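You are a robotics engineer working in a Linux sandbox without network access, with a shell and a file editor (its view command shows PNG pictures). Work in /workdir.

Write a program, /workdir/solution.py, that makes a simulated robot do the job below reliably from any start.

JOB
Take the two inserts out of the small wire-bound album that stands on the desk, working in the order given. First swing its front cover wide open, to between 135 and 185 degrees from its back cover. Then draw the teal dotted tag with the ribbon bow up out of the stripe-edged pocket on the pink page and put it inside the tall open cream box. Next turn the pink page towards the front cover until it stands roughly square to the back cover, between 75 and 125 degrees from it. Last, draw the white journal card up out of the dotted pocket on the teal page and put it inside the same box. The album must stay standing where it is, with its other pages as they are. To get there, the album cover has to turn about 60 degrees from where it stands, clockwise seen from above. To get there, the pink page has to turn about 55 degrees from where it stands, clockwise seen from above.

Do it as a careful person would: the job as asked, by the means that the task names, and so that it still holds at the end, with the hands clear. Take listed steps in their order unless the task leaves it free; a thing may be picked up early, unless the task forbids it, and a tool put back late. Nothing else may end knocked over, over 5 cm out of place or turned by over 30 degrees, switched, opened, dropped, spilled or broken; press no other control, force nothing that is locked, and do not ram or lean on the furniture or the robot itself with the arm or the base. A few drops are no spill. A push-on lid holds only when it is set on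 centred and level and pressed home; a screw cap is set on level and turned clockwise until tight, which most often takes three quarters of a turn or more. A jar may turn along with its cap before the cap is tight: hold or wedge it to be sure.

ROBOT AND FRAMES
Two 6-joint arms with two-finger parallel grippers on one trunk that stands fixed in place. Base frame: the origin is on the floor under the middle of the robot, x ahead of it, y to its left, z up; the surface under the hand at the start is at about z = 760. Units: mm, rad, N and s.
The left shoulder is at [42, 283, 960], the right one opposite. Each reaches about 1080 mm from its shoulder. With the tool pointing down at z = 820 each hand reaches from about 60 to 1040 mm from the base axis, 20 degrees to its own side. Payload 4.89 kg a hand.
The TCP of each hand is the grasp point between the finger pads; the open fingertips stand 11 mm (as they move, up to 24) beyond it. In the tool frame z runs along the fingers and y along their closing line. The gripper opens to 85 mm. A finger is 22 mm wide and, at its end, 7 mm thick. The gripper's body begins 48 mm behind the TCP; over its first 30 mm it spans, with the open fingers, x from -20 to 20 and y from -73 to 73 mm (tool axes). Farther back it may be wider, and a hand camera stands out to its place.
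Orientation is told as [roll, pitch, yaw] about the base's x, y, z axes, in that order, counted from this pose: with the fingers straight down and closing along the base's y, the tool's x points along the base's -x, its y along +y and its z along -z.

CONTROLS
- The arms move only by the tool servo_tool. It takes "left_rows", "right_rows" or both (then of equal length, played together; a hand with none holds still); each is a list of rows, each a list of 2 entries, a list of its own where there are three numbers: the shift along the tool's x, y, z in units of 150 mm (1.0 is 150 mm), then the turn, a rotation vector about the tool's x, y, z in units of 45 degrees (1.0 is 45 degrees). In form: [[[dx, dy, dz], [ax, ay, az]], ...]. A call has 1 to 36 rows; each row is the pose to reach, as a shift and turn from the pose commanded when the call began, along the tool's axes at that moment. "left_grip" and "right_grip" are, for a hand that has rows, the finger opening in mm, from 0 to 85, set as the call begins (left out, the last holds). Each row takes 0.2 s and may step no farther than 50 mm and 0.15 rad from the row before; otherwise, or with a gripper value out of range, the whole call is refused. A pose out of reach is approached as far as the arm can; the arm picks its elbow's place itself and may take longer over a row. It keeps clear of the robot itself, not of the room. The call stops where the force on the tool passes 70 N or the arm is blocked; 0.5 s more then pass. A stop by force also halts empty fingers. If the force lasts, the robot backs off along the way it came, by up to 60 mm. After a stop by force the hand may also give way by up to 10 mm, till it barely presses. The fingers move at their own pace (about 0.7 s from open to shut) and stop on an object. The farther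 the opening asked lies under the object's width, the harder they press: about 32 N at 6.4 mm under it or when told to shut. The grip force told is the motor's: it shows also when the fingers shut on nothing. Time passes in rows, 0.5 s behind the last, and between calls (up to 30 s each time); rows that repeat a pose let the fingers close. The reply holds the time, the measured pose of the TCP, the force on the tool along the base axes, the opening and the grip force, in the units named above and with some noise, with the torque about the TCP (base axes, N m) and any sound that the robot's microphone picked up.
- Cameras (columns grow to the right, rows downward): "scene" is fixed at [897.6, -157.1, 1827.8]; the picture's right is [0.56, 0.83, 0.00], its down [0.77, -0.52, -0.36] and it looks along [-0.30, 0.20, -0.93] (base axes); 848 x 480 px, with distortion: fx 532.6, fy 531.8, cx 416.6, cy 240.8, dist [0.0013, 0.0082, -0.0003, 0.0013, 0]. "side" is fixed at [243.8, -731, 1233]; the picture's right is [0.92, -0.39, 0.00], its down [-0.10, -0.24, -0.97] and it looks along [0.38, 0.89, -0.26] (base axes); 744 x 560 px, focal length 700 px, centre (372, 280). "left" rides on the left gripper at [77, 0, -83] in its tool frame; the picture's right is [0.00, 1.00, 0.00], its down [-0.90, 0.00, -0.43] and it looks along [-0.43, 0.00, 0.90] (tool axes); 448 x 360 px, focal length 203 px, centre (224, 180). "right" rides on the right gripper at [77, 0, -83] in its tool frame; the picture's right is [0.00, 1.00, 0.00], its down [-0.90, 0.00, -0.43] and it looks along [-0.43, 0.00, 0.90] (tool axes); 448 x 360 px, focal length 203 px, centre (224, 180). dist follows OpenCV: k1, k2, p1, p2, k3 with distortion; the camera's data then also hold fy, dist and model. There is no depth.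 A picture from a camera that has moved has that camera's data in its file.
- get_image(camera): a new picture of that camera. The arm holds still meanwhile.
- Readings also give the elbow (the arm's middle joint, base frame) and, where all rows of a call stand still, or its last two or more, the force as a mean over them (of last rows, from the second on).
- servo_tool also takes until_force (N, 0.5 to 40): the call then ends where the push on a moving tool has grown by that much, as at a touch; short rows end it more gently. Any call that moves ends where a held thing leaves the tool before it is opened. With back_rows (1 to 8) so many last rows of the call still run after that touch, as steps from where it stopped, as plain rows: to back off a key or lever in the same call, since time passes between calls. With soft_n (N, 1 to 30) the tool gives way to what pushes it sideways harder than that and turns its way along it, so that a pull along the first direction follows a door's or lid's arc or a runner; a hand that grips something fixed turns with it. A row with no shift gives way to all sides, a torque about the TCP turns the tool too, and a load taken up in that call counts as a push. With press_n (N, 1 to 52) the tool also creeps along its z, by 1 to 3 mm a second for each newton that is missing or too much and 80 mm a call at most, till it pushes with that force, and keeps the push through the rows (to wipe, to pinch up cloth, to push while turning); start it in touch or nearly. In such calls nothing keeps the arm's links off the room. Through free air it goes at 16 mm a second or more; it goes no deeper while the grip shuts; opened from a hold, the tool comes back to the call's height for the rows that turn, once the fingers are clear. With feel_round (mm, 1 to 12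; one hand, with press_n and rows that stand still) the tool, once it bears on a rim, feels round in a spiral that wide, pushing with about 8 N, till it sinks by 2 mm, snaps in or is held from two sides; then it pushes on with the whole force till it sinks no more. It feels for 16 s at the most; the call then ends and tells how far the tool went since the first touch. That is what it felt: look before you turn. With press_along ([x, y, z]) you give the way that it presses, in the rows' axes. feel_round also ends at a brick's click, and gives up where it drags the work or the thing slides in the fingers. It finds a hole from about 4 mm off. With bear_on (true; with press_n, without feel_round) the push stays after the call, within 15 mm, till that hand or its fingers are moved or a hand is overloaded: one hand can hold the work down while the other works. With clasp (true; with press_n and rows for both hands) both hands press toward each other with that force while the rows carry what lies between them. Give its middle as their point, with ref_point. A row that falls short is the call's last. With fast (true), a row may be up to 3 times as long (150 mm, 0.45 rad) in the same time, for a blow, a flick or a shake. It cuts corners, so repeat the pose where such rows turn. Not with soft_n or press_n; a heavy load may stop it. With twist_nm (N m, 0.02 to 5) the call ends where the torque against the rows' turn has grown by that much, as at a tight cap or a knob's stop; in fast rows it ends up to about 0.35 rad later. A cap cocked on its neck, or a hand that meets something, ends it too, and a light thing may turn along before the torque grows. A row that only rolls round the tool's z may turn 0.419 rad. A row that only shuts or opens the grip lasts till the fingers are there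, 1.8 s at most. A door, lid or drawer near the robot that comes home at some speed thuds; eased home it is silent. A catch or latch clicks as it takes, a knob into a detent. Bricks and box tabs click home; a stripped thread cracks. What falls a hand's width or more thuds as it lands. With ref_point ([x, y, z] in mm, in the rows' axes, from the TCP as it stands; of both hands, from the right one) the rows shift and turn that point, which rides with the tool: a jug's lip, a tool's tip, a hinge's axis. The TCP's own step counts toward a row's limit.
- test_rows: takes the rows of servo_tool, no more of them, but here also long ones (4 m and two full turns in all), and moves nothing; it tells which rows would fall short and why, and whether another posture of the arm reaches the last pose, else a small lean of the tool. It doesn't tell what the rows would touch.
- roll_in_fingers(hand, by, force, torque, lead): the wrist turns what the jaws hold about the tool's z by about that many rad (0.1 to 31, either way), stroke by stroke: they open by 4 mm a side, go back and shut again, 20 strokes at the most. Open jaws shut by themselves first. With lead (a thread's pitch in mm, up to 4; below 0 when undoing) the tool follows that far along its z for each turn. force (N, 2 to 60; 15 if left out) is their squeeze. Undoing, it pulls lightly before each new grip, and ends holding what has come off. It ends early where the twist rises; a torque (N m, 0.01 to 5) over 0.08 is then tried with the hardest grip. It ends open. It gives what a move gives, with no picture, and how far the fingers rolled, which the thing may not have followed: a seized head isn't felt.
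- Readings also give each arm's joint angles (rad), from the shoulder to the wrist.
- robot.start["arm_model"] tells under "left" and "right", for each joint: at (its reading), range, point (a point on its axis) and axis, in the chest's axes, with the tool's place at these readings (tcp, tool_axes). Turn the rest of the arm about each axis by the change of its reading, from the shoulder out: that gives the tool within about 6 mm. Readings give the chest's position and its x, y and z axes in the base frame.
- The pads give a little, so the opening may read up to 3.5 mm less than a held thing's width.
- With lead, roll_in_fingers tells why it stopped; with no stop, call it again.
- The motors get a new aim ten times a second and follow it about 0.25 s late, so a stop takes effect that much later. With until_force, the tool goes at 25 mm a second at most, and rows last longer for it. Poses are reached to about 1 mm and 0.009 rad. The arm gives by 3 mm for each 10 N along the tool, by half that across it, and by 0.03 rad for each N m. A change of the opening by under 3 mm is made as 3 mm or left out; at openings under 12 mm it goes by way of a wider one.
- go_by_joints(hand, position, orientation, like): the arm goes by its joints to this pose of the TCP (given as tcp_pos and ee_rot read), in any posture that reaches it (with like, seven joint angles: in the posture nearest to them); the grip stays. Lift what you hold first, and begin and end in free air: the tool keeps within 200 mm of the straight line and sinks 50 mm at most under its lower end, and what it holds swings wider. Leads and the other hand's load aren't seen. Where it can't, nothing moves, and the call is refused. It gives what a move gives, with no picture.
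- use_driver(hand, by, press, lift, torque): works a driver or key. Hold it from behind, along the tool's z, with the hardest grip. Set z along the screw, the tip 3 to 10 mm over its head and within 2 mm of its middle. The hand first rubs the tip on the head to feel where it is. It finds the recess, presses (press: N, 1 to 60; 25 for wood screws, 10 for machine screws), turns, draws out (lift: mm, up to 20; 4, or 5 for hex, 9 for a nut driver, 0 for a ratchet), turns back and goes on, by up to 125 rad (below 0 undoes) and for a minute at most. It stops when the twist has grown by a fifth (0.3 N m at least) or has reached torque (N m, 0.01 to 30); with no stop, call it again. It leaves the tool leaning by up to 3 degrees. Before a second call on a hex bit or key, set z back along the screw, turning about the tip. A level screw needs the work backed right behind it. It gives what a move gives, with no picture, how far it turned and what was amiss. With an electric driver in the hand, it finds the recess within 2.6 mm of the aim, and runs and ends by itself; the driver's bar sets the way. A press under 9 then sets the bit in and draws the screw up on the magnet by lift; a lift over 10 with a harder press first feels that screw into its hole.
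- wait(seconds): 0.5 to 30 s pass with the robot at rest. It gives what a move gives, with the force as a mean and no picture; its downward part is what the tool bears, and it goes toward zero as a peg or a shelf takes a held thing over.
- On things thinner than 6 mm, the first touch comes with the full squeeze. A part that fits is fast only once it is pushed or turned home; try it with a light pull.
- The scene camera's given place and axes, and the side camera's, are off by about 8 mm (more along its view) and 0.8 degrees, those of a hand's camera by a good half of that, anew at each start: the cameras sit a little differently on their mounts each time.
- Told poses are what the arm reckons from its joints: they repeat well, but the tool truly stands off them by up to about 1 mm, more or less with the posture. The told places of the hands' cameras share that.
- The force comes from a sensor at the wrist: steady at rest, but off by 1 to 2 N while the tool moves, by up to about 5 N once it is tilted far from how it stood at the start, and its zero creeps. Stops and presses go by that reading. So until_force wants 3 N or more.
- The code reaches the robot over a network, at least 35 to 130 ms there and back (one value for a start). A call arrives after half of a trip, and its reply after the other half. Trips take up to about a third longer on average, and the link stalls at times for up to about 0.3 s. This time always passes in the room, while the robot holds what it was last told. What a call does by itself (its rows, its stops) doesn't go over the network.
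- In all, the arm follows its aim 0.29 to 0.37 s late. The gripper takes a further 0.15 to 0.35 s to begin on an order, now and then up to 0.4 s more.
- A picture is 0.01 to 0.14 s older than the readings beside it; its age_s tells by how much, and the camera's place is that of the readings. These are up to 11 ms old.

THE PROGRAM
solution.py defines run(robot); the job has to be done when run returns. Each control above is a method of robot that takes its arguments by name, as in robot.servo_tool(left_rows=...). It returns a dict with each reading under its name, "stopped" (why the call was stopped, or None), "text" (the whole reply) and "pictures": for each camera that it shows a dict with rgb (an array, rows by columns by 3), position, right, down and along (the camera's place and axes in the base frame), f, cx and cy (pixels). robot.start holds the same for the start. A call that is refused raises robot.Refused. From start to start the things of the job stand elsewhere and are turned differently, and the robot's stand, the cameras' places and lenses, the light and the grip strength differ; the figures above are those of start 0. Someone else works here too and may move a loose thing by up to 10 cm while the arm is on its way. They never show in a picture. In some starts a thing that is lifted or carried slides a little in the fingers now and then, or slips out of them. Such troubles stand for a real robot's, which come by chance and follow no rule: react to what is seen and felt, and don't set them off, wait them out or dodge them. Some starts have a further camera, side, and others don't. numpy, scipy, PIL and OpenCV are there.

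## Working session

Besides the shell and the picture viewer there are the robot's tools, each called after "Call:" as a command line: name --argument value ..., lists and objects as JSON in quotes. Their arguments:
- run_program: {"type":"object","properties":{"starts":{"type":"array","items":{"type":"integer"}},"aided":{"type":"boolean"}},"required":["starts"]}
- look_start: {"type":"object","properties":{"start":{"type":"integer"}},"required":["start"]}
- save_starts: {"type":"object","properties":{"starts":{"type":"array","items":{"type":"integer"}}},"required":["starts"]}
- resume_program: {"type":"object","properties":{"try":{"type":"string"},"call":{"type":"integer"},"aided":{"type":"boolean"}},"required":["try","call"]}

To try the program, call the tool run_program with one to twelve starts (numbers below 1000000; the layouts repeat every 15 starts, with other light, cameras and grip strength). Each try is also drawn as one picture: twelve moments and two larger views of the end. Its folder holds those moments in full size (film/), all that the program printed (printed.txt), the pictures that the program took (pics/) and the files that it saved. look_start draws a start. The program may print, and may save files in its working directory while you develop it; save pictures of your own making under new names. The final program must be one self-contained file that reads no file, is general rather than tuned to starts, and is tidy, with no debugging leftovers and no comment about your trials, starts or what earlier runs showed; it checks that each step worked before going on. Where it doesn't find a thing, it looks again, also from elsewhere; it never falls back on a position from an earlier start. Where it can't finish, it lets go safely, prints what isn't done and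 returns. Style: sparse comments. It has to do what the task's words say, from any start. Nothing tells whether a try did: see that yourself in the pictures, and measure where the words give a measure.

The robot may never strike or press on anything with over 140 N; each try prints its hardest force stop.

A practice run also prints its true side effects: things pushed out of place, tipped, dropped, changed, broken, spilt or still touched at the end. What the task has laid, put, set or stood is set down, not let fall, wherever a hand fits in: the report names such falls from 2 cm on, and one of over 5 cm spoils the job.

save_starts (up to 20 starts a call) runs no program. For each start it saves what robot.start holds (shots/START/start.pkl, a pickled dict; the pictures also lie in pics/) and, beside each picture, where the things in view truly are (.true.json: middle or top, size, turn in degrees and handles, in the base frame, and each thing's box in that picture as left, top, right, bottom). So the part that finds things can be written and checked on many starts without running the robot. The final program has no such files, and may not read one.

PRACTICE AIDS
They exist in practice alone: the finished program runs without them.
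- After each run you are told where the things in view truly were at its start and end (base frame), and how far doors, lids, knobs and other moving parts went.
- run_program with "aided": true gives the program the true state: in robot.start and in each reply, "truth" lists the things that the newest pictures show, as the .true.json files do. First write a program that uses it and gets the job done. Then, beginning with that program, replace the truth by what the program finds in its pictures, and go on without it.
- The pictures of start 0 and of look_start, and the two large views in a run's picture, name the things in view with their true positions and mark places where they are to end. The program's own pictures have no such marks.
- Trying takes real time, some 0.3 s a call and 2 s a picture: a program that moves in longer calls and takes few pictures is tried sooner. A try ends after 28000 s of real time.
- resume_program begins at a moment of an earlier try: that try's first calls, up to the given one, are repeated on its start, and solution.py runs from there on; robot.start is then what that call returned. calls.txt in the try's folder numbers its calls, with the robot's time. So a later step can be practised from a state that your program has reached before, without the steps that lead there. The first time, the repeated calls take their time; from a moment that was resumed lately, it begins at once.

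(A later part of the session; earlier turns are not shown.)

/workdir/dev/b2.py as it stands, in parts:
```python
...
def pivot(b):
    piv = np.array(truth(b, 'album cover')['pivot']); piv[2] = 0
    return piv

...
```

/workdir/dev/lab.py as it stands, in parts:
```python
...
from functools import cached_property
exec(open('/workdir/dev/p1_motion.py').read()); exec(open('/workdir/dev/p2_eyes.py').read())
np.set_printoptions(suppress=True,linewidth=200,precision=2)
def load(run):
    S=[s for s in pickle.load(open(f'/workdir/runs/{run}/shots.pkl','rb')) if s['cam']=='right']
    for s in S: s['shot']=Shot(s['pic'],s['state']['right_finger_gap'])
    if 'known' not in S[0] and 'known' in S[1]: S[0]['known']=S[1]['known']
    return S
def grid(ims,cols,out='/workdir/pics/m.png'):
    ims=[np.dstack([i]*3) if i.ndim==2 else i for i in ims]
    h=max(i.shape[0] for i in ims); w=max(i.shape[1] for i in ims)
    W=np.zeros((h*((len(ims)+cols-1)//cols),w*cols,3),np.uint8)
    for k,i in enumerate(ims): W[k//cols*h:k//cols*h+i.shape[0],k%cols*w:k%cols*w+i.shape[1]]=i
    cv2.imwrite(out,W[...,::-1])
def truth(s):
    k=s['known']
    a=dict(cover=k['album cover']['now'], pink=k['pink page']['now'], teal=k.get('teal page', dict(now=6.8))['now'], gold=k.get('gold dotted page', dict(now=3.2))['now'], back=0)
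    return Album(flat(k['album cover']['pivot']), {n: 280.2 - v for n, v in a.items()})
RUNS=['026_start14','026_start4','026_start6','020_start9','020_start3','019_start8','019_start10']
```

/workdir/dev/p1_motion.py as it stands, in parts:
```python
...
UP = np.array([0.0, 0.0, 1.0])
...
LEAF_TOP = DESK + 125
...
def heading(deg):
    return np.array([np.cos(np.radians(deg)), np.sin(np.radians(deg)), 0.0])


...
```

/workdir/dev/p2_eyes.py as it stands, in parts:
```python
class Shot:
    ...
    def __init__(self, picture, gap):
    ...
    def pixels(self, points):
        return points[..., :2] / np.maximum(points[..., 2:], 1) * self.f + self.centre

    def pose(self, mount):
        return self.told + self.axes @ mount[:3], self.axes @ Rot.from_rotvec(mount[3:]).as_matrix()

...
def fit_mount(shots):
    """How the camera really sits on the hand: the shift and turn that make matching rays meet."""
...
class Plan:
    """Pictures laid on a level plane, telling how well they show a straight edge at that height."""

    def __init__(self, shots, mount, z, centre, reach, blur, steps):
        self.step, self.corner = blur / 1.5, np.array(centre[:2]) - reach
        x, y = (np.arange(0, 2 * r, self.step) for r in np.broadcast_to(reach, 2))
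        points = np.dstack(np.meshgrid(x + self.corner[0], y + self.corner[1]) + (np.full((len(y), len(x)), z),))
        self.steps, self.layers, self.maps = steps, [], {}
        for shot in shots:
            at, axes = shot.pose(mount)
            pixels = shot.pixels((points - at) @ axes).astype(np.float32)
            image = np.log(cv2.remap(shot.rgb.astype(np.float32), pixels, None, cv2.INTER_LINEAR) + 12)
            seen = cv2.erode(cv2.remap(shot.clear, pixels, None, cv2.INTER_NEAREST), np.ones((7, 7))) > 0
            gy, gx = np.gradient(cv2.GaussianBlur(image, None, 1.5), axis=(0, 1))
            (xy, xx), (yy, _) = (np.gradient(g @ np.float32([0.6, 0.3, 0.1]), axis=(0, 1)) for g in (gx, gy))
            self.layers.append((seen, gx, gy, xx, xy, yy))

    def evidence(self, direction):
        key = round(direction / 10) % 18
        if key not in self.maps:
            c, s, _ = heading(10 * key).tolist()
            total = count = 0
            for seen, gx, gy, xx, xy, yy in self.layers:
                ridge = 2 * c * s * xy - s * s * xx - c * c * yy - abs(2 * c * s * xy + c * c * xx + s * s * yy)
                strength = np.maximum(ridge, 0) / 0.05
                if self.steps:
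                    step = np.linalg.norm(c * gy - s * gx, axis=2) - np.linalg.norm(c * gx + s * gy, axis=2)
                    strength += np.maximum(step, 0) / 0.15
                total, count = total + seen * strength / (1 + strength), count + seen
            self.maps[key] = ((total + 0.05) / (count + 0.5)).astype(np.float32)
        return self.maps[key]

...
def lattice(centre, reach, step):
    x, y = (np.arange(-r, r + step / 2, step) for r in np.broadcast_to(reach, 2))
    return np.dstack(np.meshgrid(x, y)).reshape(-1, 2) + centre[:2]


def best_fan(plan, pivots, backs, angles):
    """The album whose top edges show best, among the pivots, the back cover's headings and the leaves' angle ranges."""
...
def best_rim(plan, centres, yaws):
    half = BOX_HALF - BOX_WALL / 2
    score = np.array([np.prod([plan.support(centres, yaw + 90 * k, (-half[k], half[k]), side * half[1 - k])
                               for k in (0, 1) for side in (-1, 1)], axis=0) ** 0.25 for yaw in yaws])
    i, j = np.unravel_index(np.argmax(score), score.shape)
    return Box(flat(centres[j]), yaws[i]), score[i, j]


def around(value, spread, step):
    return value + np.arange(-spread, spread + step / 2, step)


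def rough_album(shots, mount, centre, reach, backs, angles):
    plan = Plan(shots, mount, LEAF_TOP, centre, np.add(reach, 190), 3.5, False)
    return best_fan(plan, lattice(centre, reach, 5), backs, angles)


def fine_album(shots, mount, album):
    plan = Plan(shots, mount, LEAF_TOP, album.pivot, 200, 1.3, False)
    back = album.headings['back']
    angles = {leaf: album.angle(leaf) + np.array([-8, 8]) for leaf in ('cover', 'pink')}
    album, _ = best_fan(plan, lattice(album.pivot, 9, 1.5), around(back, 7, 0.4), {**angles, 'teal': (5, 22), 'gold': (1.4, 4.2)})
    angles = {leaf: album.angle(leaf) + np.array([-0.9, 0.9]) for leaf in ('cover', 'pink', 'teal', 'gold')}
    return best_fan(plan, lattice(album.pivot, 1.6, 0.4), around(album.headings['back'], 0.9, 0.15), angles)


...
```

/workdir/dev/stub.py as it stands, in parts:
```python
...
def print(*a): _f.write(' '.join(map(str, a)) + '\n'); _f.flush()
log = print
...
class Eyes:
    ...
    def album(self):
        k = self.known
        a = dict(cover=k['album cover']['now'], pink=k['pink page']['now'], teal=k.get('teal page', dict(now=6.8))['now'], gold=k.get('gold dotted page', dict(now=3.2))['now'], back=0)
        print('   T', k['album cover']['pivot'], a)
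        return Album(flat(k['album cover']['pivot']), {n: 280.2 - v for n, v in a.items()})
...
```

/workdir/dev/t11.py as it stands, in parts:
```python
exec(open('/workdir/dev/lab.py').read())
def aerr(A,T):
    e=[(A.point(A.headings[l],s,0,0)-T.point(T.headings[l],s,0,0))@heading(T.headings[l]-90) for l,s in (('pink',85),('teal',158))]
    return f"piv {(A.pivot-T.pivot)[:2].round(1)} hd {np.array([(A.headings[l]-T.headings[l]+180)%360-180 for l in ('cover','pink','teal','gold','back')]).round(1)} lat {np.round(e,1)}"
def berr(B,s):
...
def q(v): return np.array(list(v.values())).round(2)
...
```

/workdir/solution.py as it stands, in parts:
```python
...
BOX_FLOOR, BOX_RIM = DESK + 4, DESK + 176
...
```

```bash
cd /workdir && python - <<'E'
s=open('dev/t11.py').read()
s=s.replace("for l in ('cover','pink','teal','gold','back')]).round(1)}","for l in ('cover','pink','teal','gold','back') if l in A.headings]).round(1)}")
open('dev/t11.py','w').write(s)
E
time python dev/t11.py 2>&1 | tail -70
```

```text
   fine piv [-0.4 -0.8] hd [-0.2 -0.3 -0.1 -0.  -0.2] lat [0.2 0.7] [0.57 0.54 0.51 0.49 0.46] 0.2s
   meas piv [-0.4 -0.5] hd [-0.   0.1  0.3  0.4  0.1] lat [-0.1 -0.4] [0.54 0.49 0.46 0.51 0.48] 0.1s
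   meas piv [ 0.  -2.7] hd [-0.5 -0.6  0.1  0.3  0.2] lat [-0.7 -0.2] [0.49 0.46 0.43 0.43 0.44] 0.1s
   meas piv [-0.4 -0.4] hd [0.  0.  0.3 0.5 0.3] lat [ 0.  -0.5] [0.5  0.45 0.52 0.43 0.45] 0.1s
   meas piv [-0.5  0.4] hd [-0.  -0.   0.4  0.6  0.3] lat [ 0.4 -0.6] [0.48 0.45 0.46 0.42 0.45] 0.1s
   meas piv [-0.5  0. ] hd [-0.1 -0.   0.4  0.4  0.2] lat [ 0.  -0.7] [0.5  0.44 0.45 0.51 0.45] 0.1s
   meas piv [-0.5  0.4] hd [-0.1 -0.   0.5  0.5  0.4] lat [ 0.4 -1. ] [0.48 0.43 0.43 0.51 0.45] 0.1s
   meas piv [-0.4  1.1] hd [0.1 0.2 0.4 0.3 0.2] lat [ 0.8 -0.9] [0.53 0.49 0.52 0.56 0.49] 0.1s
   put [0. 0.] -0.5 0.29 0.26   put [0. 0.] -0.5 0.29 0.26   put [-1.  0.] -1.0 0.32 0.29   put [-1.  0.] 0.0 0.32 0.29
026_start4 rough piv [-8. -5.] hd [-0.2  0.8 -0.4 -0.2] lat [2.5 9.4] [0.37 0.4  0.36 0.31] 2.3s
   box [2. 2.] 0.0 0.35 0.34 1.5s
   fine piv [0.7 1.2] hd [0.3 0.2 0.1 0.2 0.1] lat [-0.3 -1. ] [0.6  0.63 0.54 0.49 0.49] 0.2s
   meas piv [0.7 1.2] hd [0.5 0.5 0.3 0.5 0.3] lat [-0.7 -1.7] [0.59 0.54 0.55 0.48 0.5 ] 0.1s
   meas piv [1.  0.1] hd [ 0.  -0.   0.3  0.4  0.3] lat [-0.8 -2. ] [0.51 0.44 0.52 0.4  0.45] 0.1s
   meas piv [0.7 0. ] hd [0.2 0.2 0.5 0.6 0.4] lat [-0.9 -2.2] [0.51 0.46 0.57 0.37 0.47] 0.1s
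   meas piv [0.4 0.7] hd [0.2 0.2 0.6 0.6 0.5] lat [ 0.3 -2.2] [0.52 0.44 0.51 0.35 0.47] 0.1s
   meas piv [1.  0.9] hd [0.3 0.2 0.4 0.4 0.4] lat [ 0.5 -2.3] [0.47 0.31 0.46 0.49 0.45] 0.1s
   meas piv [0.7 1.5] hd [0.5 0.7 0.7 0.5 0.5] lat [ 0.4 -2.7] [0.57 0.51 0.53 0.57 0.52] 0.1s
   put [0. 1.] 0.0 0.30 0.28   put [ 2. -2.] 0.0 0.28 0.26   put [1. 1.] -0.5 0.30 0.29   put [1. 1.] -0.5 0.30 0.29
026_start6 rough piv [-3. -5.] hd [-0.2  0.8  1.6  1.8] lat [-1.6 -1.1] [0.47 0.37 0.25 0.34] 2.4s
   box [-1.  0.] -0.5 0.50 0.45 1.6s
   fine piv [ 0.4 -0.8] hd [-0.2 -0.3 -0.1 -0.1 -0.3] lat [-0.3 -0.1] [0.62 0.59 0.55 0.5  0.5 ] 0.2s
   meas piv [ 0.8 -1.2] hd [-0.1 -0.1 -0.   0.   0.1] lat [-1.2 -0.7] [0.51 0.52 0.5  0.49 0.51] 0.1s
   meas piv [ 0.4 -1.5] hd [-0.2 -0.1 -0.   0.3  0.2] lat [-1.1 -0.3] [0.47 0.48 0.47 0.41 0.48] 0.1s
   meas piv [ 0.4 -0.8] hd [ 0.   0.1 -0.   0.3  0.4] lat [-1.  -0.4] [0.48 0.48 0.51 0.39 0.47] 0.1s
   meas piv [ 0.4 -1.5] hd [-0.2 -0.2 -0.   0.3  0.2] lat [-1.2 -0.3] [0.48 0.48 0.49 0.4  0.48] 0.1s
   meas piv [ 0.4 -1.2] hd [-0.1 -0.2  0.1  0.3  0.4] lat [-1.  -0.8] [0.45 0.48 0.5  0.5  0.45] 0.1s
   meas piv [ 0.  -0.4] hd [0.2 0.3 0.3 0.3 0.2] lat [-0.8 -0.8] [0.48 0.49 0.55 0.57 0.5 ] 0.1s
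   put [-1. -1.] 0.0 0.29 0.27   put [-2.  0.] -1.0 0.28 0.27   put [-1. -1.] -0.5 0.29 0.28   put [-1. -2.] -1.0 0.29 0.27
020_start9 rough piv [ -8. -10.] hd [-0.2 -1.2 -0.4 -0.2] lat [2.6 9.7] [0.23 0.36 0.29 0.31] 2.2s
   box [-4.  1.] -0.5 0.27 0.30 1.3s
   fine piv [0.  0.4] hd [0.1 0.3 0.6 0.5 0.2] lat [-0.2 -1.7] [0.44 0.44 0.4  0.4  0.3 ] 0.2s
   meas piv [0. 0.] hd [-0.   0.5  1.   1.   0.7] lat [-0.7 -2.9] [0.41 0.38 0.38 0.38 0.29] 0.1s
   meas piv [ 0.4 -2.4] hd [-0.5 -0.3  0.7  1.   0.7] lat [-1.3 -2.3] [0.36 0.34 0.31 0.32 0.29] 0.1s
   meas piv [0.  0.2] hd [-0.   0.3  1.   1.1  0.8] lat [-0.4 -2.8] [0.36 0.35 0.4  0.34 0.28] 0.1s
   meas piv [ 0.  -0.5] hd [-0.1 -0.1  0.9  1.2  0.7] lat [-0.4 -2.6] [0.36 0.34 0.36 0.33 0.28] 0.1s
   meas piv [-0.1  0.7] hd [-0.1 -0.1  0.7  1.1  0.8] lat [ 0.8 -2. ] [0.34 0.33 0.36 0.38 0.3 ] 0.1s
   meas piv [0.  1.5] hd [0.2 0.2 0.8 0.9 0.6] lat [ 1.1 -2.4] [0.39 0.39 0.45 0.4  0.3 ] 0.1s
   put [-1.  1.] 0.0 0.25 0.25   put [-1.  2.] -1.5 0.25 0.24   put [-1.  0.] 0.0 0.37 0.37   put [-1.  1.] 0.0 0.35 0.34
020_start3 rough piv [ 2. 10.] hd [3.8 0.8 1.6 1.8] lat [ 2.9 -7. ] [0.22 0.17 0.44 0.2 ] 2.5s
   box [4. 6.] -0.5 0.44 0.48 1.4s
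   fine piv [-0.4 -0.7] hd [-0.1  0.   0.5  0.4  0.2] lat [-0.1 -0.9] [0.42 0.53 0.42 0.4  0.31] 0.2s
   meas piv [-0.4 -0.8] hd [-0.3  0.2  0.8  0.9  0.5] lat [-0.5 -1.9] [0.39 0.42 0.4  0.35 0.27] 0.1s
   meas piv [ 0.4 -0.8] hd [-0.4  0.1  0.9  0.9  0.5] lat [-0.9 -3. ] [0.38 0.35 0.4  0.34 0.26] 0.1s
   meas piv [ 0.  -1.5] hd [-0.7  0.1  1.1  1.4  0.9] lat [-1.  -2.9] [0.34 0.32 0.49 0.31 0.23] 0.1s
   meas piv [-1.3  0. ] hd [-0.3  0.2  1.2  1.4  0.9] lat [-0.2 -2.1] [0.33 0.36 0.43 0.31 0.23] 0.1s
   meas piv [-0.4  1.2] hd [0.1 0.8 0.9 1.1 0.9] lat [ 0.  -2.3] [0.31 0.34 0.44 0.35 0.24] 0.1s
   meas piv [-0.4  0.8] hd [0.2 0.6 0.9 0.8 0.7] lat [-0.1 -2.3] [0.36 0.41 0.51 0.38 0.27] 0.1s
   put [0. 1.] 0.0 0.23 0.23   put [ 1. -1.] 2.0 0.27 0.26   put [ 0. -2.] 0.5 0.37 0.37   put [ 0. -1.] 0.5 0.36 0.35
019_start8 rough piv [-3. -5.] hd [-16.2  -1.2   1.6   1.8] lat [ 1.4 -1.1] [0.3  0.1  0.38 0.31] 2.4s
   box [1. 0.] 0.0 0.52 0.51 1.3s
   fine piv [-1.5  0. ] hd [0.1 0.1 0.4 0.3 0.1] lat [1.  0.3] [0.51 0.56 0.5  0.46 0.37] 0.2s
   meas piv [-1.9 -0.8] hd [-0.   0.3  0.7  0.9  0.6] lat [ 0.6 -0.1] [0.4  0.47 0.46 0.48 0.32] 0.1s
   meas piv [-1.9 -1.3] hd [-0.2  0.2  0.5  0.9  0.6] lat [0.5 0.6] [0.34 0.42 0.4  0.42 0.29] 0.1s
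   meas piv [-1.9 -0.4] hd [-0.   0.4  0.7  1.2  0.8] lat [ 0.7 -0.1] [0.33 0.42 0.49 0.42 0.3 ] 0.1s
   meas piv [-2.3  0.4] hd [0.1 0.3 0.7 1.3 0.9] lat [0.1 0.2] [0.32 0.41 0.51 0.4  0.28] 0.1s
   meas piv [-1.9  0. ] hd [0.1 0.3 0.7 0.8 0.8] lat [-0.3 -0. ] [0.32 0.42 0.51 0.46 0.29] 0.1s
   meas piv [-2.   0.4] hd [0.4 0.4 0.6 0.6 0.5] lat [-0.1  0.3] [0.38 0.48 0.56 0.51 0.32] 0.1s
   put [-1.  1.] 0.5 0.26 0.24   put [-1.  0.] 1.0 0.26 0.24   put [-2. -1.] 0.0 0.42 0.38   put [-2. -1.] 0.0 0.42 0.39
019_start10 rough piv [-8. -5.] hd [-0.2 -1.2 -2.4 -2.2] lat [ 5.5 14.9] [0.1  0.3  0.21 0.23] 2.2s
   box [-3.  0.] 0.0 0.54 0.52 1.4s
   fine piv [-0.1  1.1] hd [-0.1  0.   0.3  0.4  0.1] lat [ 0.6 -0.9] [0.49 0.51 0.44 0.44 0.38] 0.2s
   meas piv [-0.4  0.8] hd [0.1 0.5 0.9 1.  0.7] lat [-0.  -2.1] [0.44 0.45 0.4  0.42 0.37] 0.1s
   meas piv [-0.4 -0.8] hd [-0.4  0.1  0.8  1.1  0.8] lat [-0.3 -1.8] [0.39 0.41 0.37 0.35 0.36] 0.1s
   meas piv [-0.9  0.5] hd [-0.1  0.4  0.8  1.3  0.9] lat [ 0.4 -1.5] [0.4  0.41 0.36 0.38 0.35] 0.1s
   meas piv [-0.7  2.6] hd [0.2 0.6 0.8 1.2 0.7] lat [ 1.2 -1.7] [0.39 0.41 0.48 0.38 0.34] 0.1s
   meas piv [-0.5  1.9] hd [0.2 0.2 1.  1.2 0.8] lat [ 1.6 -2.5] [0.38 0.4  0.45 0.38 0.34] 0.1s
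   meas piv [0.  1.5] hd [-0.2 -0.1  0.5  0.9  0.8] lat [ 1.6 -1.4] [0.38 0.41 0.45 0.46 0.34] 0.1s
   meas piv [-0.4  2.6] hd [0.3 0.4 0.6 0.7 0.7] lat [ 2.  -1.5] [0.4  0.46 0.5  0.45 0.36] 0.1s
   put [0. 2.] 0.0 0.30 0.30   put [0. 2.] 0.0 0.31 0.29   put [0. 1.] -0.5 0.28 0.28   put [-1.  0.] -0.5 0.30 0.27
real	0m41.306s
user	0m45.273s
sys	0m2.117s
```

View /workdir/start0/pics/000_scene.png

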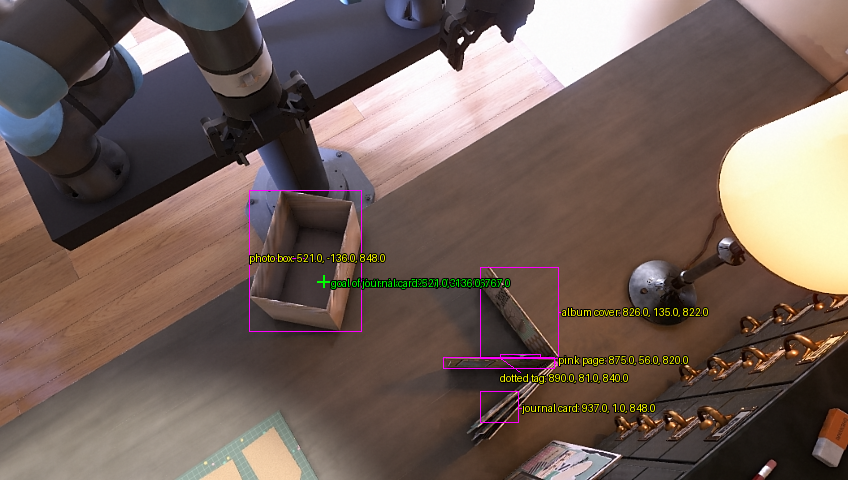

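```bash
cd /workdir && cat > dev/t12.py <<'E'
exec(open('/workdir/dev/lab.py').read())
ims=[]
for run in ['026_start4','020_start3','026_start14']:
    S=load(run); V=[s for s in S if s['tag'].startswith(('start','survey'))]
    m=fit_mount([s['shot'] for s in V])
    M=[s for s in S if s['tag'].startswith('measure')]
    for s in V[-3:]+M[6:8]:
        T=truth(s); d=T.headings['teal']
        ss,nn=np.meshgrid(np.arange(-10,200,0.7),np.arange(-32,20,0.25))
        P=T.pivot+ss[...,None]*heading(d)+nn[...,None]*heading(d-90)+LEAF_TOP*UP
        at,ax=s['shot'].pose(m); px=s['shot'].pixels((P-at)@ax).astype(np.float32)
        im=cv2.remap(s['shot'].rgb,px,None,cv2.INTER_CUBIC).copy()
        y=int((-3+32)/.25); im[y,::6]=(255,0,0)
        rel=at-T.pivot
        cv2.putText(im,f"s{rel@heading(d):.0f} n{rel@heading(d-90):.0f} z{rel[2]:.0f}",(3,14),0,.45,(255,255,0),1)
        ims.append(im)
grid(ims,5)
E
python dev/t12.py
```

```text
(no output)
```

View /workdir/pics/m.png

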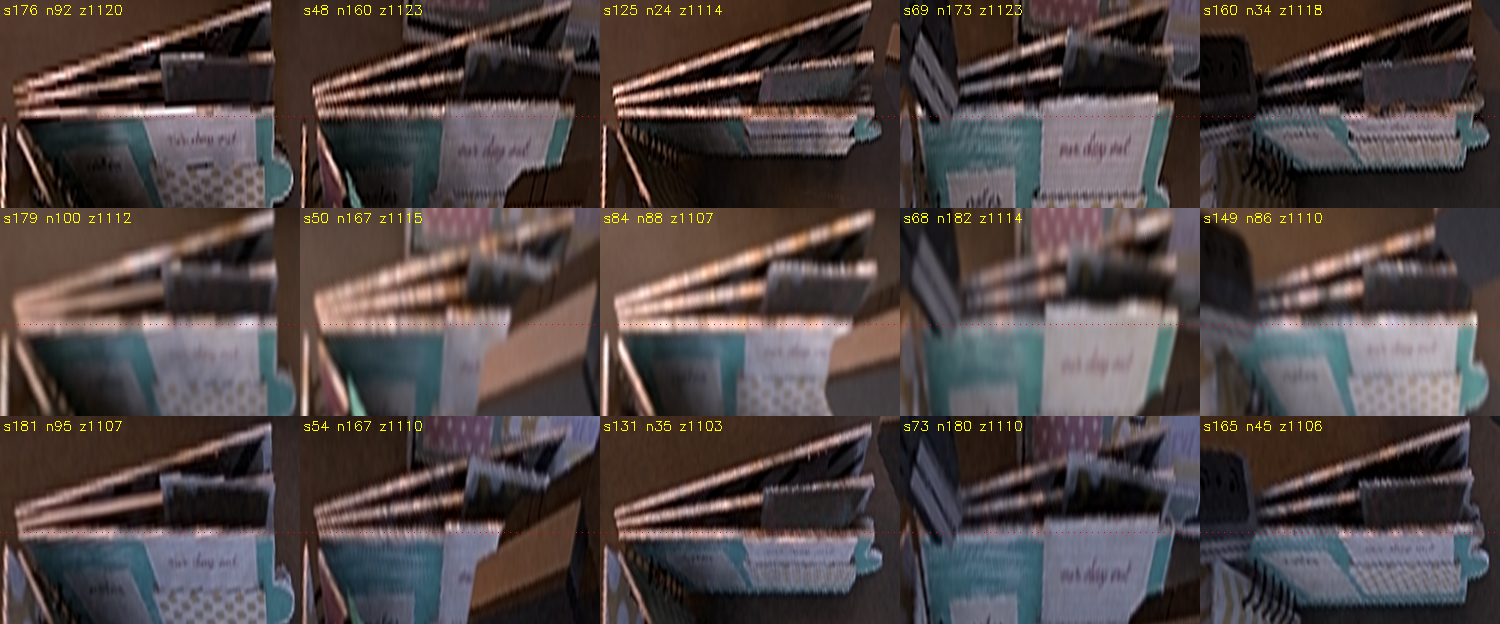

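```bash
cd /workdir && python - <<'E'
s=open('dev/p2_eyes.py').read()
s=s.replace("self.layers.append((seen, gx, gy, xx, xy, yy))","self.layers.append((seen, np.float32((points - at)[..., :2] / (at[2] - z)), gx, gy, xx, xy, yy))")
s=s.replace("for seen, gx, gy, xx, xy, yy in self.layers:","for seen, slant, gx, gy, xx, xy, yy in self.layers:")
s=s.replace("""                total, count = total + seen * strength / (1 + strength), count + seen
            self.maps[key] = ((total + 0.05) / (count + 0.5)).astype(np.float32)""",
"""                weight = seen / (1 + (slant @ np.float32([-s, c]) / self.steep) ** 2)
                total, count = total + weight * strength / (1 + strength), count + weight
            self.maps[key] = ((total + 0.01) / (count + 0.1)).astype(np.float32)""")
s=s.replace("def __init__(self, shots, mount, z, centre, reach, blur, steps):","def __init__(self, shots, mount, z, centre, reach, blur, steps=False, steep=5):")
s=s.replace("self.steps, self.layers, self.maps = steps, [], {}","self.steps, self.steep, self.layers, self.maps = steps, steep, [], {}")
s=s.replace("Plan(shots, mount, LEAF_TOP, album.pivot, 200, 1.3, False)","Plan(shots, mount, LEAF_TOP, album.pivot, 200, 1.3, steep=0.3)")
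open('dev/p2_eyes.py','w').write(s)
E
time python dev/t11.py 2>&1 | tail -70
```

```text
   fine piv [-0.8 -0.8] hd [-0.2 -0.1 -0.1  0.1 -0.1] lat [0.3 1. ] [0.64 0.56 0.54 0.57 0.56] 0.2s
   meas piv [-0.4 -0.9] hd [-0.1  0.   0.2  0.4  0.1] lat [-0.3 -0.1] [0.6  0.46 0.51 0.6  0.57] 0.1s
   meas piv [ 0.  -2.7] hd [-0.5 -0.6  0.   0.3  0.1] lat [-0.7  0. ] [0.55 0.43 0.47 0.51 0.53] 0.1s
   meas piv [-0.4 -0.8] hd [-0.1  0.   0.2  0.5  0.3] lat [-0.2 -0.1] [0.55 0.43 0.56 0.52 0.53] 0.1s
   meas piv [-0.5  0.8] hd [0.1 0.3 0.1 0.4 0.2] lat [0.4 0. ] [0.54 0.42 0.51 0.51 0.53] 0.1s
   meas piv [-0.5  0. ] hd [-0.1 -0.   0.4  0.3  0.2] lat [ 0.  -0.7] [0.55 0.42 0.49 0.59 0.54] 0.1s
   meas piv [-0.5  0.4] hd [-0.1  0.1  0.5  0.5  0.4] lat [ 0.2 -1. ] [0.54 0.41 0.48 0.57 0.54] 0.1s
   meas piv [-0.5  1.2] hd [0.1 0.3 0.5 0.4 0.1] lat [ 0.8 -0.9] [0.59 0.46 0.56 0.64 0.58] 0.1s
   put [0. 0.] -0.5 0.34 0.30   put [0. 0.] -0.5 0.35 0.31   put [-1.  0.] -1.0 0.38 0.35   put [-1.  0.] 0.0 0.39 0.34
026_start4 rough piv [-8. -5.] hd [-0.2  0.8 -0.4 -0.2] lat [2.5 9.4] [0.44 0.46 0.4  0.35] 2.3s
   box [2. 2.] 0.0 0.39 0.39 1.6s
   fine piv [0.7 0.4] hd [-0.   0.1 -0.1  0.   0.1] lat [-0.5 -0.6] [0.68 0.66 0.57 0.61 0.6 ] 0.2s
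   meas piv [0.7 1.2] hd [0.5 0.5 0.2 0.4 0.2] lat [-0.7 -1.3] [0.66 0.53 0.61 0.57 0.6 ] 0.1s
   meas piv [0.6 0.1] hd [0.  0.1 0.3 0.5 0.5] lat [-0.7 -1.6] [0.58 0.43 0.57 0.45 0.56] 0.1s
   meas piv [0.8 0. ] hd [0.2 0.1 0.2 0.5 0.4] lat [-0.9 -1.3] [0.57 0.45 0.63 0.41 0.57] 0.1s
   meas piv [0.6 0.8] hd [ 0.3  0.3 -0.4  0.4  0.3] lat [0.2 0.3] [0.58 0.44 0.56 0.39 0.56] 0.1s
   meas piv [0.6 1.2] hd [0.5 0.3 0.6 0.4 0.3] lat [ 0.7 -2.3] [0.56 0.33 0.5  0.53 0.57] 0.1s
   meas piv [0.8 1.1] hd [0.4 0.4 0.6 0.4 0.4] lat [ 0.4 -2.5] [0.65 0.5  0.59 0.64 0.62] 0.1s
   put [0. 1.] 0.0 0.36 0.33   put [ 2. -2.] 0.0 0.34 0.31   put [1. 1.] -0.5 0.37 0.35   put [1. 1.] -0.5 0.36 0.34
026_start6 rough piv [-3. -5.] hd [-0.2  0.8  1.6  1.8] lat [-1.6 -1.1] [0.56 0.45 0.28 0.4 ] 2.2s
   box [-1.  0.] -0.5 0.56 0.51 1.5s
   fine piv [ 0.  -0.8] hd [-0.2 -0.1 -0.3  0.1 -0.1] lat [-0.3  0.7] [0.67 0.6  0.58 0.59 0.59] 0.2s
   meas piv [ 0.4 -0.8] hd [-0.1  0.  -0.   0.2  0.1] lat [-0.9 -0.4] [0.59 0.5  0.55 0.61 0.61] 0.1s
   meas piv [ 0.4 -1.5] hd [-0.2 -0.1 -0.   0.3  0.2] lat [-1.1 -0.3] [0.53 0.47 0.53 0.49 0.57] 0.1s
   meas piv [ 0.4 -0.8] hd [ 0.   0.1 -0.1  0.3  0.1] lat [-1.  -0.1] [0.54 0.46 0.55 0.48 0.57] 0.1s
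   meas piv [ 0.4 -1.5] hd [-0.2 -0.2 -0.1  0.3  0.2] lat [-1.2 -0. ] [0.54 0.46 0.55 0.48 0.57] 0.1s
   meas piv [ 0.  -0.4] hd [0.  0.3 0.3 0.3 0.3] lat [-0.8 -0.9] [0.51 0.46 0.55 0.58 0.56] 0.1s
   meas piv [ 0.  -0.4] hd [0.2 0.3 0.1 0.3 0.1] lat [-0.8 -0.4] [0.56 0.48 0.61 0.66 0.62] 0.1s
   put [-1. -1.] 0.0 0.34 0.32   put [-2.  0.] -1.0 0.34 0.32   put [-1. -1.] -0.5 0.35 0.33   put [-1. -2.] -1.0 0.34 0.32
020_start9 rough piv [ -8. -10.] hd [-0.2 -1.2 -0.4 -0.2] lat [2.6 9.7] [0.27 0.44 0.35 0.36] 2.2s
   box [-4.  1.] -0.5 0.33 0.37 1.4s
   fine piv [0.  0.4] hd [0.1 0.3 0.4 0.5 0.2] lat [-0.2 -1.3] [0.5  0.49 0.44 0.47 0.37] 0.2s
   meas piv [0.  0.8] hd [0.3 0.6 0.7 1.  0.5] lat [-0.5 -2.1] [0.42 0.37 0.43 0.43 0.31] 0.1s
   meas piv [ 0.4 -2.4] hd [-0.5 -0.3  0.4  1.   0.7] lat [-1.3 -1.5] [0.37 0.32 0.34 0.36 0.31] 0.1s
   meas piv [0.  0.2] hd [-0.   0.3  0.8  1.3  0.8] lat [-0.4 -2.4] [0.36 0.33 0.45 0.38 0.3 ] 0.1s
   meas piv [ 0.  -0.5] hd [-0.1 -0.1  0.8  1.2  0.7] lat [-0.4 -2.3] [0.37 0.32 0.39 0.37 0.3 ] 0.1s
   meas piv [-0.1  0.7] hd [-0.1  0.1  0.7  1.1  0.8] lat [ 0.6 -2. ] [0.35 0.32 0.39 0.41 0.32] 0.1s
   meas piv [0.  1.5] hd [0.2 0.4 0.8 0.9 0.6] lat [ 0.9 -2.4] [0.41 0.37 0.49 0.44 0.32] 0.1s
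   put [-1.  1.] 0.0 0.30 0.29   put [0. 2.] 0.0 0.30 0.29   put [-1.  0.] 0.0 0.46 0.47   put [-1.  1.] 0.0 0.44 0.43
020_start3 rough piv [ 2. 10.] hd [3.8 0.8 1.6 1.8] lat [ 2.9 -7. ] [0.25 0.19 0.55 0.23] 2.3s
   box [4. 6.] -0.5 0.51 0.56 1.5s
   fine piv [-0.4 -0.8] hd [-0.1  0.   0.3  0.4  0.1] lat [-0.2 -0.5] [0.48 0.58 0.46 0.48 0.37] 0.2s
   meas piv [-0.4  0. ] hd [-0.1  0.2  0.6  0.6  0.4] lat [-0.  -1.3] [0.4  0.4  0.45 0.39 0.27] 0.1s
   meas piv [ 0.4 -0.8] hd [-0.4  0.1  0.8  0.9  0.5] lat [-0.9 -2.7] [0.37 0.32 0.44 0.37 0.27] 0.1s
   meas piv [-0.4 -1.1] hd [-0.7  0.2  1.1  1.5  1. ] lat [-0.7 -2.6] [0.33 0.3  0.56 0.35 0.24] 0.1s
   meas piv [-0.9  0. ] hd [-0.2  0.2  0.8  0.9  0.7] lat [-0.2 -1.3] [0.34 0.33 0.48 0.34 0.24] 0.1s
   meas piv [-0.8  1.2] hd [0.1 0.9 1.1 1.3 1.1] lat [-0.2 -2.3] [0.3  0.31 0.49 0.38 0.25] 0.1s
   meas piv [-0.4  0.8] hd [0.2 0.9 0.8 0.8 0.7] lat [-0.6 -1.9] [0.36 0.38 0.55 0.4  0.29] 0.1s
   put [0. 1.] 0.0 0.27 0.27   put [ 1. -1.] 2.0 0.32 0.31   put [ 0. -2.] 0.5 0.46 0.46   put [ 0. -1.] 0.5 0.44 0.43
019_start8 rough piv [-3. -5.] hd [-18.2  -1.2   1.6   1.8] lat [ 1.4 -1.1] [0.37 0.1  0.48 0.36] 2.4s
   box [1. 0.] 0.0 0.61 0.60 1.3s
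   fine piv [-1.5  0. ] hd [0.1 0.1 0.4 0.5 0.1] lat [1.  0.3] [0.57 0.6  0.53 0.53 0.43] 0.2s
   meas piv [-1.9 -0.8] hd [-0.   0.3  0.6  0.9  0.5] lat [0.6 0.3] [0.41 0.44 0.51 0.54 0.35] 0.1s
   meas piv [-1.9 -1.2] hd [-0.1  0.2  0.5  1.   0.6] lat [0.5 0.6] [0.35 0.4  0.43 0.47 0.31] 0.1s
   meas piv [-1.9  0. ] hd [0.1 0.5 0.6 1.2 0.8] lat [0.7 0.2] [0.35 0.4  0.55 0.48 0.32] 0.1s
   meas piv [-1.9  0. ] hd [0.1 0.1 0.6 1.1 0.8] lat [-0.1  0.2] [0.34 0.39 0.56 0.46 0.3 ] 0.1s
   meas piv [-1.5 -0.4] hd [ 0.1 -0.   0.5  0.7  0.6] lat [-0.3  0. ] [0.33 0.39 0.55 0.51 0.3 ] 0.1s
   meas piv [-2.   0.4] hd [0.4 0.4 0.6 0.7 0.5] lat [-0.1  0.3] [0.4  0.45 0.61 0.56 0.34] 0.1s
   put [-1.  1.] 0.5 0.31 0.29   put [-1.  0.] 1.0 0.31 0.28   put [-2. -1.] 0.0 0.54 0.48   put [-2. -1.] 0.0 0.54 0.50
019_start10 rough piv [-8. -5.] hd [-0.2 -1.2 -2.4 -2.2] lat [ 5.5 14.9] [0.1  0.37 0.25 0.27] 2.2s
   box [-3.  0.] 0.0 0.62 0.60 1.2s
   fine piv [-0.5  1.1] hd [-0.1  0.2  0.3  0.5  0.2] lat [ 0.7 -0.5] [0.54 0.55 0.48 0.51 0.44] 0.2s
   meas piv [-0.4  0.8] hd [0.1 0.4 0.7 1.  0.5] lat [ 0.2 -1.7] [0.46 0.42 0.47 0.46 0.39] 0.1s
   meas piv [-0.4 -0.8] hd [-0.4  0.1  0.5  1.2  0.8] lat [-0.3 -0.9] [0.4  0.38 0.43 0.4  0.36] 0.1s
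   meas piv [-0.5 -0.7] hd [-0.4 -0.1  0.4  1.1  0.7] lat [ 0.1 -0.7] [0.41 0.38 0.43 0.41 0.36] 0.1s
   meas piv [-0.9  2.4] hd [0.  0.6 0.6 1.3 0.9] lat [ 1.3 -1.1] [0.39 0.39 0.54 0.42 0.36] 0.1s
   meas piv [-0.5  1.9] hd [0.  0.3 0.9 1.2 0.8] lat [ 1.5 -2.1] [0.39 0.38 0.49 0.42 0.35] 0.1s
   meas piv [-0.4  1.5] hd [-0.2  0.   0.7  1.2  0.9] lat [ 1.5 -1.4] [0.38 0.39 0.49 0.51 0.36] 0.1s
   meas piv [-0.4  2.6] hd [0.3 0.5 0.6 0.7 0.5] lat [ 1.8 -1.5] [0.41 0.43 0.54 0.48 0.37] 0.1s
   put [0. 2.] 0.0 0.37 0.36   put [0. 2.] 0.0 0.38 0.35   put [0. 1.] -0.5 0.34 0.33   put [-1.  0.] -0.5 0.36 0.32
real	0m41.367s
user	0m45.305s
sys	0m2.167s
```

```bash
cd /workdir && cat > dev/t13.py <<'E'
exec(open('/workdir/dev/t11.py').read().split("if __name__")[0])
gm=lambda v: float(np.exp(np.mean(np.log(list(v.values())))))
for run in RUNS:
    S=load(run); V=[s for s in S if s['tag'].startswith(('start','survey'))]
    W=[s['shot'] for s in V[:-5]]; T=truth(V[-1])
    m0=fit_mount(W)
    c,reach=np.array([820,100]),np.array((280,350))
    plan=Plan(W,m0,LEAF_TOP,c,reach+190,3.5); P=lattice(c,reach,5)
    ang=dict(cover=(72,130),pink=(25,72),teal=(4,12))
    A,v=best_fan(plan,P,np.arange(0,360,2.),ang)
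    far=np.linalg.norm(P-T.pivot[:2],axis=1)>40
    A2,v2=best_fan(plan,P[far],np.arange(0,360,2.),ang)
    print(run,f'rough {gm(v):.2f}',q(v),f'false {gm(v2):.2f}',q(v2),A2.pivot[:2],round(A2.headings['back']))
    m=fit_mount([s['shot'] for s in V])
    M=[s for s in S if s['tag'].startswith('measure')]; C=[M[4]['shot'],M[5]['shot']]; T=truth(M[5]); out=[]
    for d in ((0,0),(45,0),(-45,0),(0,45),(0,-45),(-70,-70)):
        A,v=rough_album(C,m,T.pivot+[*d,0],20,around(280,6,1.5),dict(cover=(97,195),pink=(25,97),teal=(4,20)))
        A,v=fine_album(C,m,A); out.append(f'{gm(v):.2f}/{min(v.values()):.2f}')
    print('    fine',*out)
    c,reach=np.array([620,-180]),np.array((260,520)); tb=np.array(V[1]['known']['photo box']['centre'][:2])
    out=[]
    for shots,c,reach,tb in [(W,c,reach,tb)]+[([s['shot']],np.array(s['known']['photo box']['centre'][:2]),130,np.array(s['known']['photo box']['centre'][:2])) for s in S if s['tag'].startswith('put')]:
        plan=Plan(shots,m,BOX_RIM,c,np.add(reach,130),3.5,True); P=lattice(c,reach,5)
        B,b=best_rim(plan,P,np.arange(0,180,3)); B2,b2=best_rim(plan,P[np.linalg.norm(P-tb,axis=1)>20],np.arange(0,180,3))
        plan=Plan(shots,m,BOX_RIM,B2.centre,140,1.5,True); B3,b3=best_rim(plan,lattice(B2.centre,8,1),around(B2.yaw,4,.5))
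        plan=Plan(shots,m,BOX_RIM,B.centre,140,1.5,True); B4,b4=best_rim(plan,lattice(B.centre,8,1),around(B.yaw,4,.5))
        out.append(f'{b:.2f},{b4:.2f}/{b2:.2f},{b3:.2f}@{np.linalg.norm(B3.centre[:2]-tb):.0f}')
    print('    box',*out)
    print('    boxpos',[(round(s['state']['t']),s['known']['photo box']['centre'][:2]) for s in S[:4]])
E
python dev/t13.py
```

```text
026_start14 rough 0.37 [0.47 0.39 0.27 0.37] false 0.28 [0.44 0.19 0.39 0.2 ] [1000.  -65.] 92
    fine 0.51/0.43 0.26/0.15 0.25/0.13 0.32/0.16 0.33/0.16 0.10/0.05
    box 0.38,0.42/0.24,0.17@529 0.30,0.34/0.23,0.27@12 0.31,0.35/0.24,0.26@15 0.35,0.38/0.25,0.22@37 0.34,0.39/0.26,0.21@37
    boxpos [(0, [540.0, -432.0]), (4, [540.0, -432.0]), (8, [540.0, -432.0]), (10, [540.0, -432.0])]
026_start4 rough 0.42 [0.44 0.46 0.4  0.4 ] false 0.30 [0.29 0.39 0.49 0.15] [960. -40.] 102
    fine 0.52/0.41 0.21/0.14 0.26/0.15 0.33/0.18 0.33/0.16 0.09/0.03
    box 0.44,0.48/0.29,0.25@49 0.33,0.36/0.24,0.29@13 0.31,0.34/0.23,0.27@10 0.35,0.37/0.25,0.23@38 0.34,0.36/0.24,0.22@38
    boxpos [(0, [582.0, -358.0]), (4, [582.0, -358.0]), (8, [582.0, -358.0]), (10, [582.0, -358.0])]
026_start6 rough 0.41 [0.56 0.45 0.28 0.4 ] false 0.31 [0.22 0.42 0.24 0.41] [980. -55.] 106
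    fine 0.52/0.46 0.26/0.15 0.27/0.14 0.31/0.16 0.34/0.17 0.11/0.04
    box 0.52,0.57/0.37,0.30@32 0.32,0.34/0.26,0.29@13 0.32,0.34/0.26,0.29@12 0.33,0.35/0.24,0.21@40 0.32,0.34/0.24,0.21@40
    boxpos [(0, [574.0, -240.0]), (4, [574.0, -240.0]), (8, [574.0, -240.0]), (10, [574.0, -240.0])]
020_start9 rough 0.35 [0.27 0.44 0.35 0.36] false 0.24 [0.25 0.25 0.18 0.29] [875.  35.] 282
    fine 0.36/0.30 0.19/0.13 0.18/0.10 0.25/0.15 0.25/0.13 0.10/0.04
    box 0.39,0.37/0.27,0.25@30 0.29,0.30/0.25,0.26@13 0.29,0.30/0.25,0.19@134 0.47,0.46/0.24,0.22@50 0.43,0.44/0.24,0.19@36
    boxpos [(0, [534.0, -546.0]), (4, [534.0, -546.0]), (6, [534.0, -546.0]), (8, [534.0, -546.0])]
020_start3 rough 0.29 [0.25 0.19 0.55 0.27] false 0.20 [0.28 0.1  0.21 0.3 ] [910. 155.] 220
    fine 0.34/0.24 0.18/0.13 0.18/0.12 0.24/0.18 0.25/0.18 0.09/0.05
    box 0.56,0.53/0.31,0.24@38 0.27,0.27/0.22,0.16@143 0.31,0.32/0.24,0.26@12 0.46,0.46/0.28,0.29@13 0.43,0.44/0.27,0.27@14
    boxpos [(0, [626.0, -67.0]), (3, [626.0, -67.0]), (5, [626.0, -67.0]), (8, [626.0, -67.0])]
019_start8 rough 0.29 [0.37 0.1  0.48 0.38] false 0.26 [0.36 0.46 0.22 0.14] [745.   5.] 126
    fine 0.41/0.32 0.19/0.09 0.21/0.13 0.27/0.16 0.29/0.14 0.09/0.05
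    box 0.59,0.60/0.39,0.34@23 0.29,0.31/0.24,0.21@157 0.28,0.31/0.24,0.22@161 0.48,0.54/0.29,0.27@62 0.50,0.54/0.28,0.24@50
    boxpos [(0, [640.0, -17.0]), (3, [640.0, -17.0]), (5, [640.0, -17.0]), (8, [640.0, -17.0])]
019_start10 rough 0.23 [0.1  0.37 0.25 0.29] false 0.22 [0.2  0.23 0.2  0.25] [960.  65.] 282
    fine 0.40/0.36 0.22/0.13 0.21/0.12 0.29/0.15 0.29/0.16 0.13/0.08
    box 0.61,0.60/0.37,0.32@15 0.36,0.37/0.29,0.27@19 0.35,0.38/0.28,0.26@20 0.33,0.34/0.27,0.23@134 0.32,0.36/0.26,0.23@135
    boxpos [(0, [557.0, -216.0]), (3, [557.0, -216.0]), (5, [557.0, -216.0]), (8, [557.0, -216.0])]
```

```bash
cd /workdir && cat > dev/t14.py <<'E'
exec(open('/workdir/dev/t11.py').read().split("if __name__")[0])
ims=[]
for run in ['026_start4','020_start3']:
    S=load(run); V=[s for s in S if s['tag'].startswith(('start','survey'))]
    m=fit_mount([s['shot'] for s in V])
    P=[s for s in S if s['tag'].startswith('put')]
    for s in (P[0],P[2]):
        c=np.array(s['known']['photo box']['centre']); yaw=s['known']['photo box']['yaw']
        plan=Plan([s['shot']],m,BOX_RIM,c,180,1.5,True)
        ims.append(s['shot'].rgb); ims.append(np.uint8(255*np.maximum(plan.evidence(yaw),plan.evidence(yaw+90)))[::-1])
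grid(ims,4)
E
python dev/t14.py
```

```text
(no output)
```

View /workdir/pics/m.png

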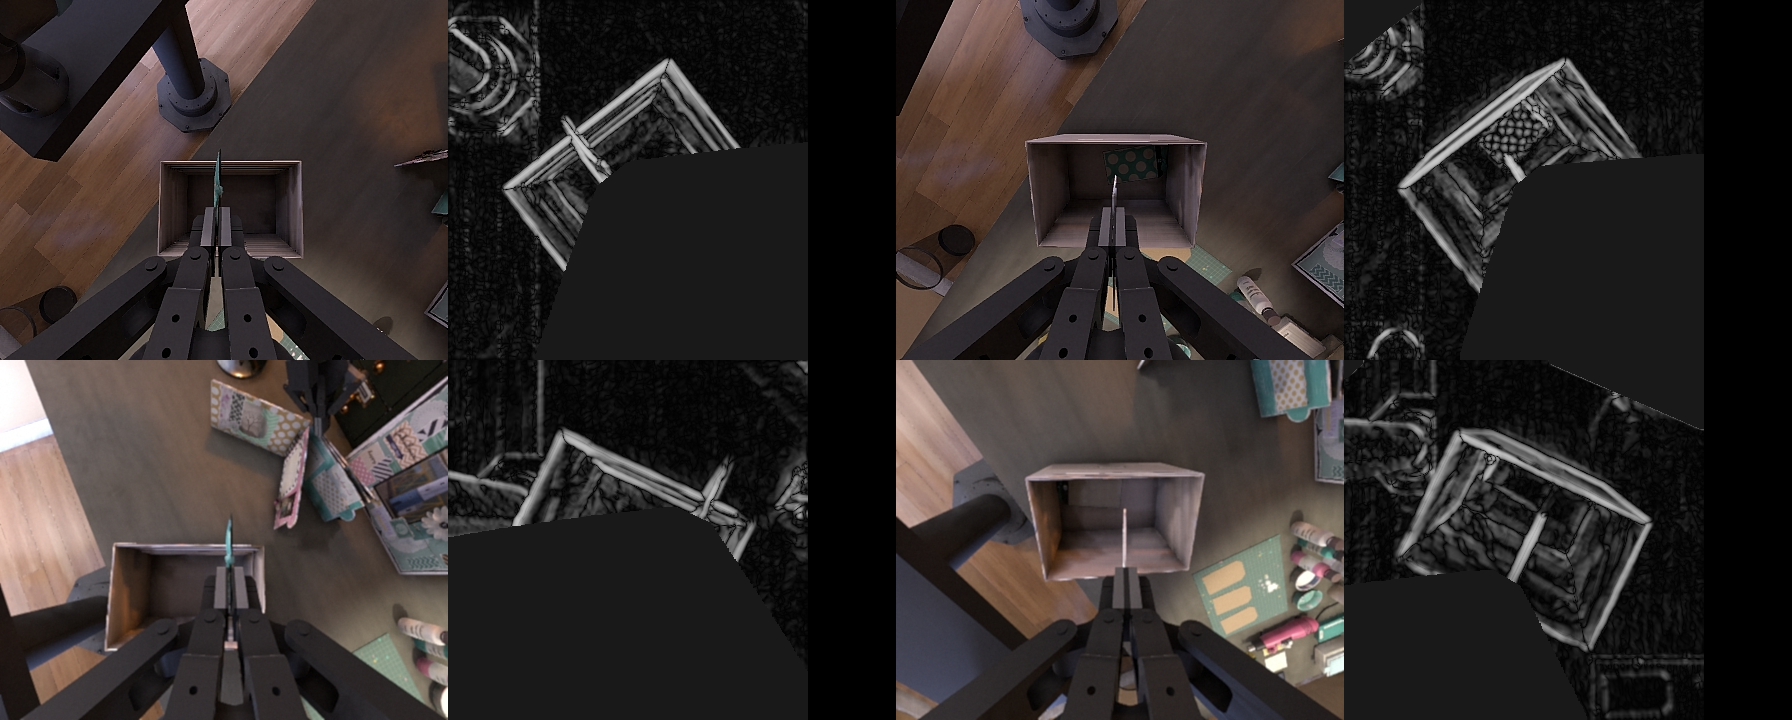

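```bash
cd /workdir && python - <<'E'
exec(open('/workdir/dev/lab.py').read())
S=load('020_start3')
for s in S: print(s['tag'],round(s['state']['t']),[t['centre'] for t in s['state']['truth'] if t['name']=='photo box'],s['state']['right_tcp_pos'])
E
sed -n 1,12p runs/020_start3/calls.txt; grep -n "box" runs/020_start3/log.txt | head
```

```text
start 0 [[626.0, -67.0, 848.0]] [449.1, -152.7, 1233.8]
survey4 3 [[626.0, -67.0, 848.0]] [622.3, -95.9, 1188.4]
survey5 5 [[626.0, -67.0, 848.0]] [768.0, -3.8, 1041.5]
survey6 8 [[626.0, -67.0, 848.0]] [757.5, 32.5, 1015.7]
survey7 10 [[626.0, -67.0, 848.0]] [819.9, -45.1, 999.9]
survey8 13 [[556.0, -57.0, 848.0]] [738.0, 49.8, 1003.1]
survey9 14 [[556.0, -57.0, 848.0]] [791.4, 17.2, 994.1]
measure_album10 37 [[556.0, -57.0, 848.0]] [724.7, 33.7, 1001.5]
measure_album11 39 [[556.0, -57.0, 848.0]] [816.2, -30.4, 995.2]
measure_album12 54 [[556.0, -57.0, 848.0]] [724.0, 33.6, 1000.8]
measure_album13 55 [[556.0, -57.0, 848.0]] [814.3, -30.7, 994.7]
draw_insert14 58 [[556.0, -57.0, 848.0]] [823.1, 61.5, 956.1]
put_in_box15 81 [[556.0, -57.0, 848.0]] [601.0, -59.2, 1110.9]
put_in_box16 104 [[556.0, -57.0, 848.0]] [530.8, -49.2, 1110.2]
measure_album17 106 [[556.0, -57.0, 848.0]] [723.3, 34.6, 1000.5]
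measure_album18 108 [[556.0, -57.0, 848.0]] [814.8, -29.8, 995.8]
measure_album19 128 [[556.0, -57.0, 848.0]] [724.3, 34.2, 1001.4]
measure_album20 130 [[556.0, -57.0, 848.0]] [815.4, -29.4, 994.7]
draw_insert21 133 [[556.0, -57.0, 848.0]] [890.1, -41.1, 952.4]
put_in_box22 154 [[556.0, -57.0, 848.0]] [551.1, -27.8, 1096.6]
put_in_box23 178 [[556.0, -57.0, 848.0]] [549.6, -26.3, 1095.8]
measure_album24 180 [[556.0, -57.0, 848.0]] [725.0, 34.2, 1001.7]
measure_album25 182 [[556.0, -57.0, 848.0]] [815.3, -29.4, 994.7]
measure_album26 189 [[556.0, -57.0, 848.0]] [724.5, 33.5, 1002.1]
measure_album27 190 [[556.0, -57.0, 848.0]] [814.0, -30.9, 994.2]
1 1.2 s servo_tool
2 3.0 s servo_tool
3 3.1 s get_image
4 5.1 s servo_tool
5 5.2 s get_image
6 7.6 s servo_tool
7 7.7 s get_image
8 10.5 s servo_tool
9 10.6 s get_image
10 12.6 s servo_tool
11 12.7 s get_image
12 13.9 s servo_tool
2:   box [626.0, -67.0, 848.0] 155.0
17:   box [556.0, -57.0, 848.0] 154.0
24:   after [('dotted tag', [532.0, -20.0, 765.0], 89), ('photo box', [556.0, -57.0, 848.0], 0), ('journal card', [888.0, 1.0, 848.0], 0)]
37:   box [556.0, -57.0, 848.0] 154.0
44:   after [('dotted tag', [532.0, -20.0, 765.0], 89), ('photo box', [556.0, -57.0, 848.0], 0), ('journal card', [523.0, -19.0, 767.0], 90)]
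```

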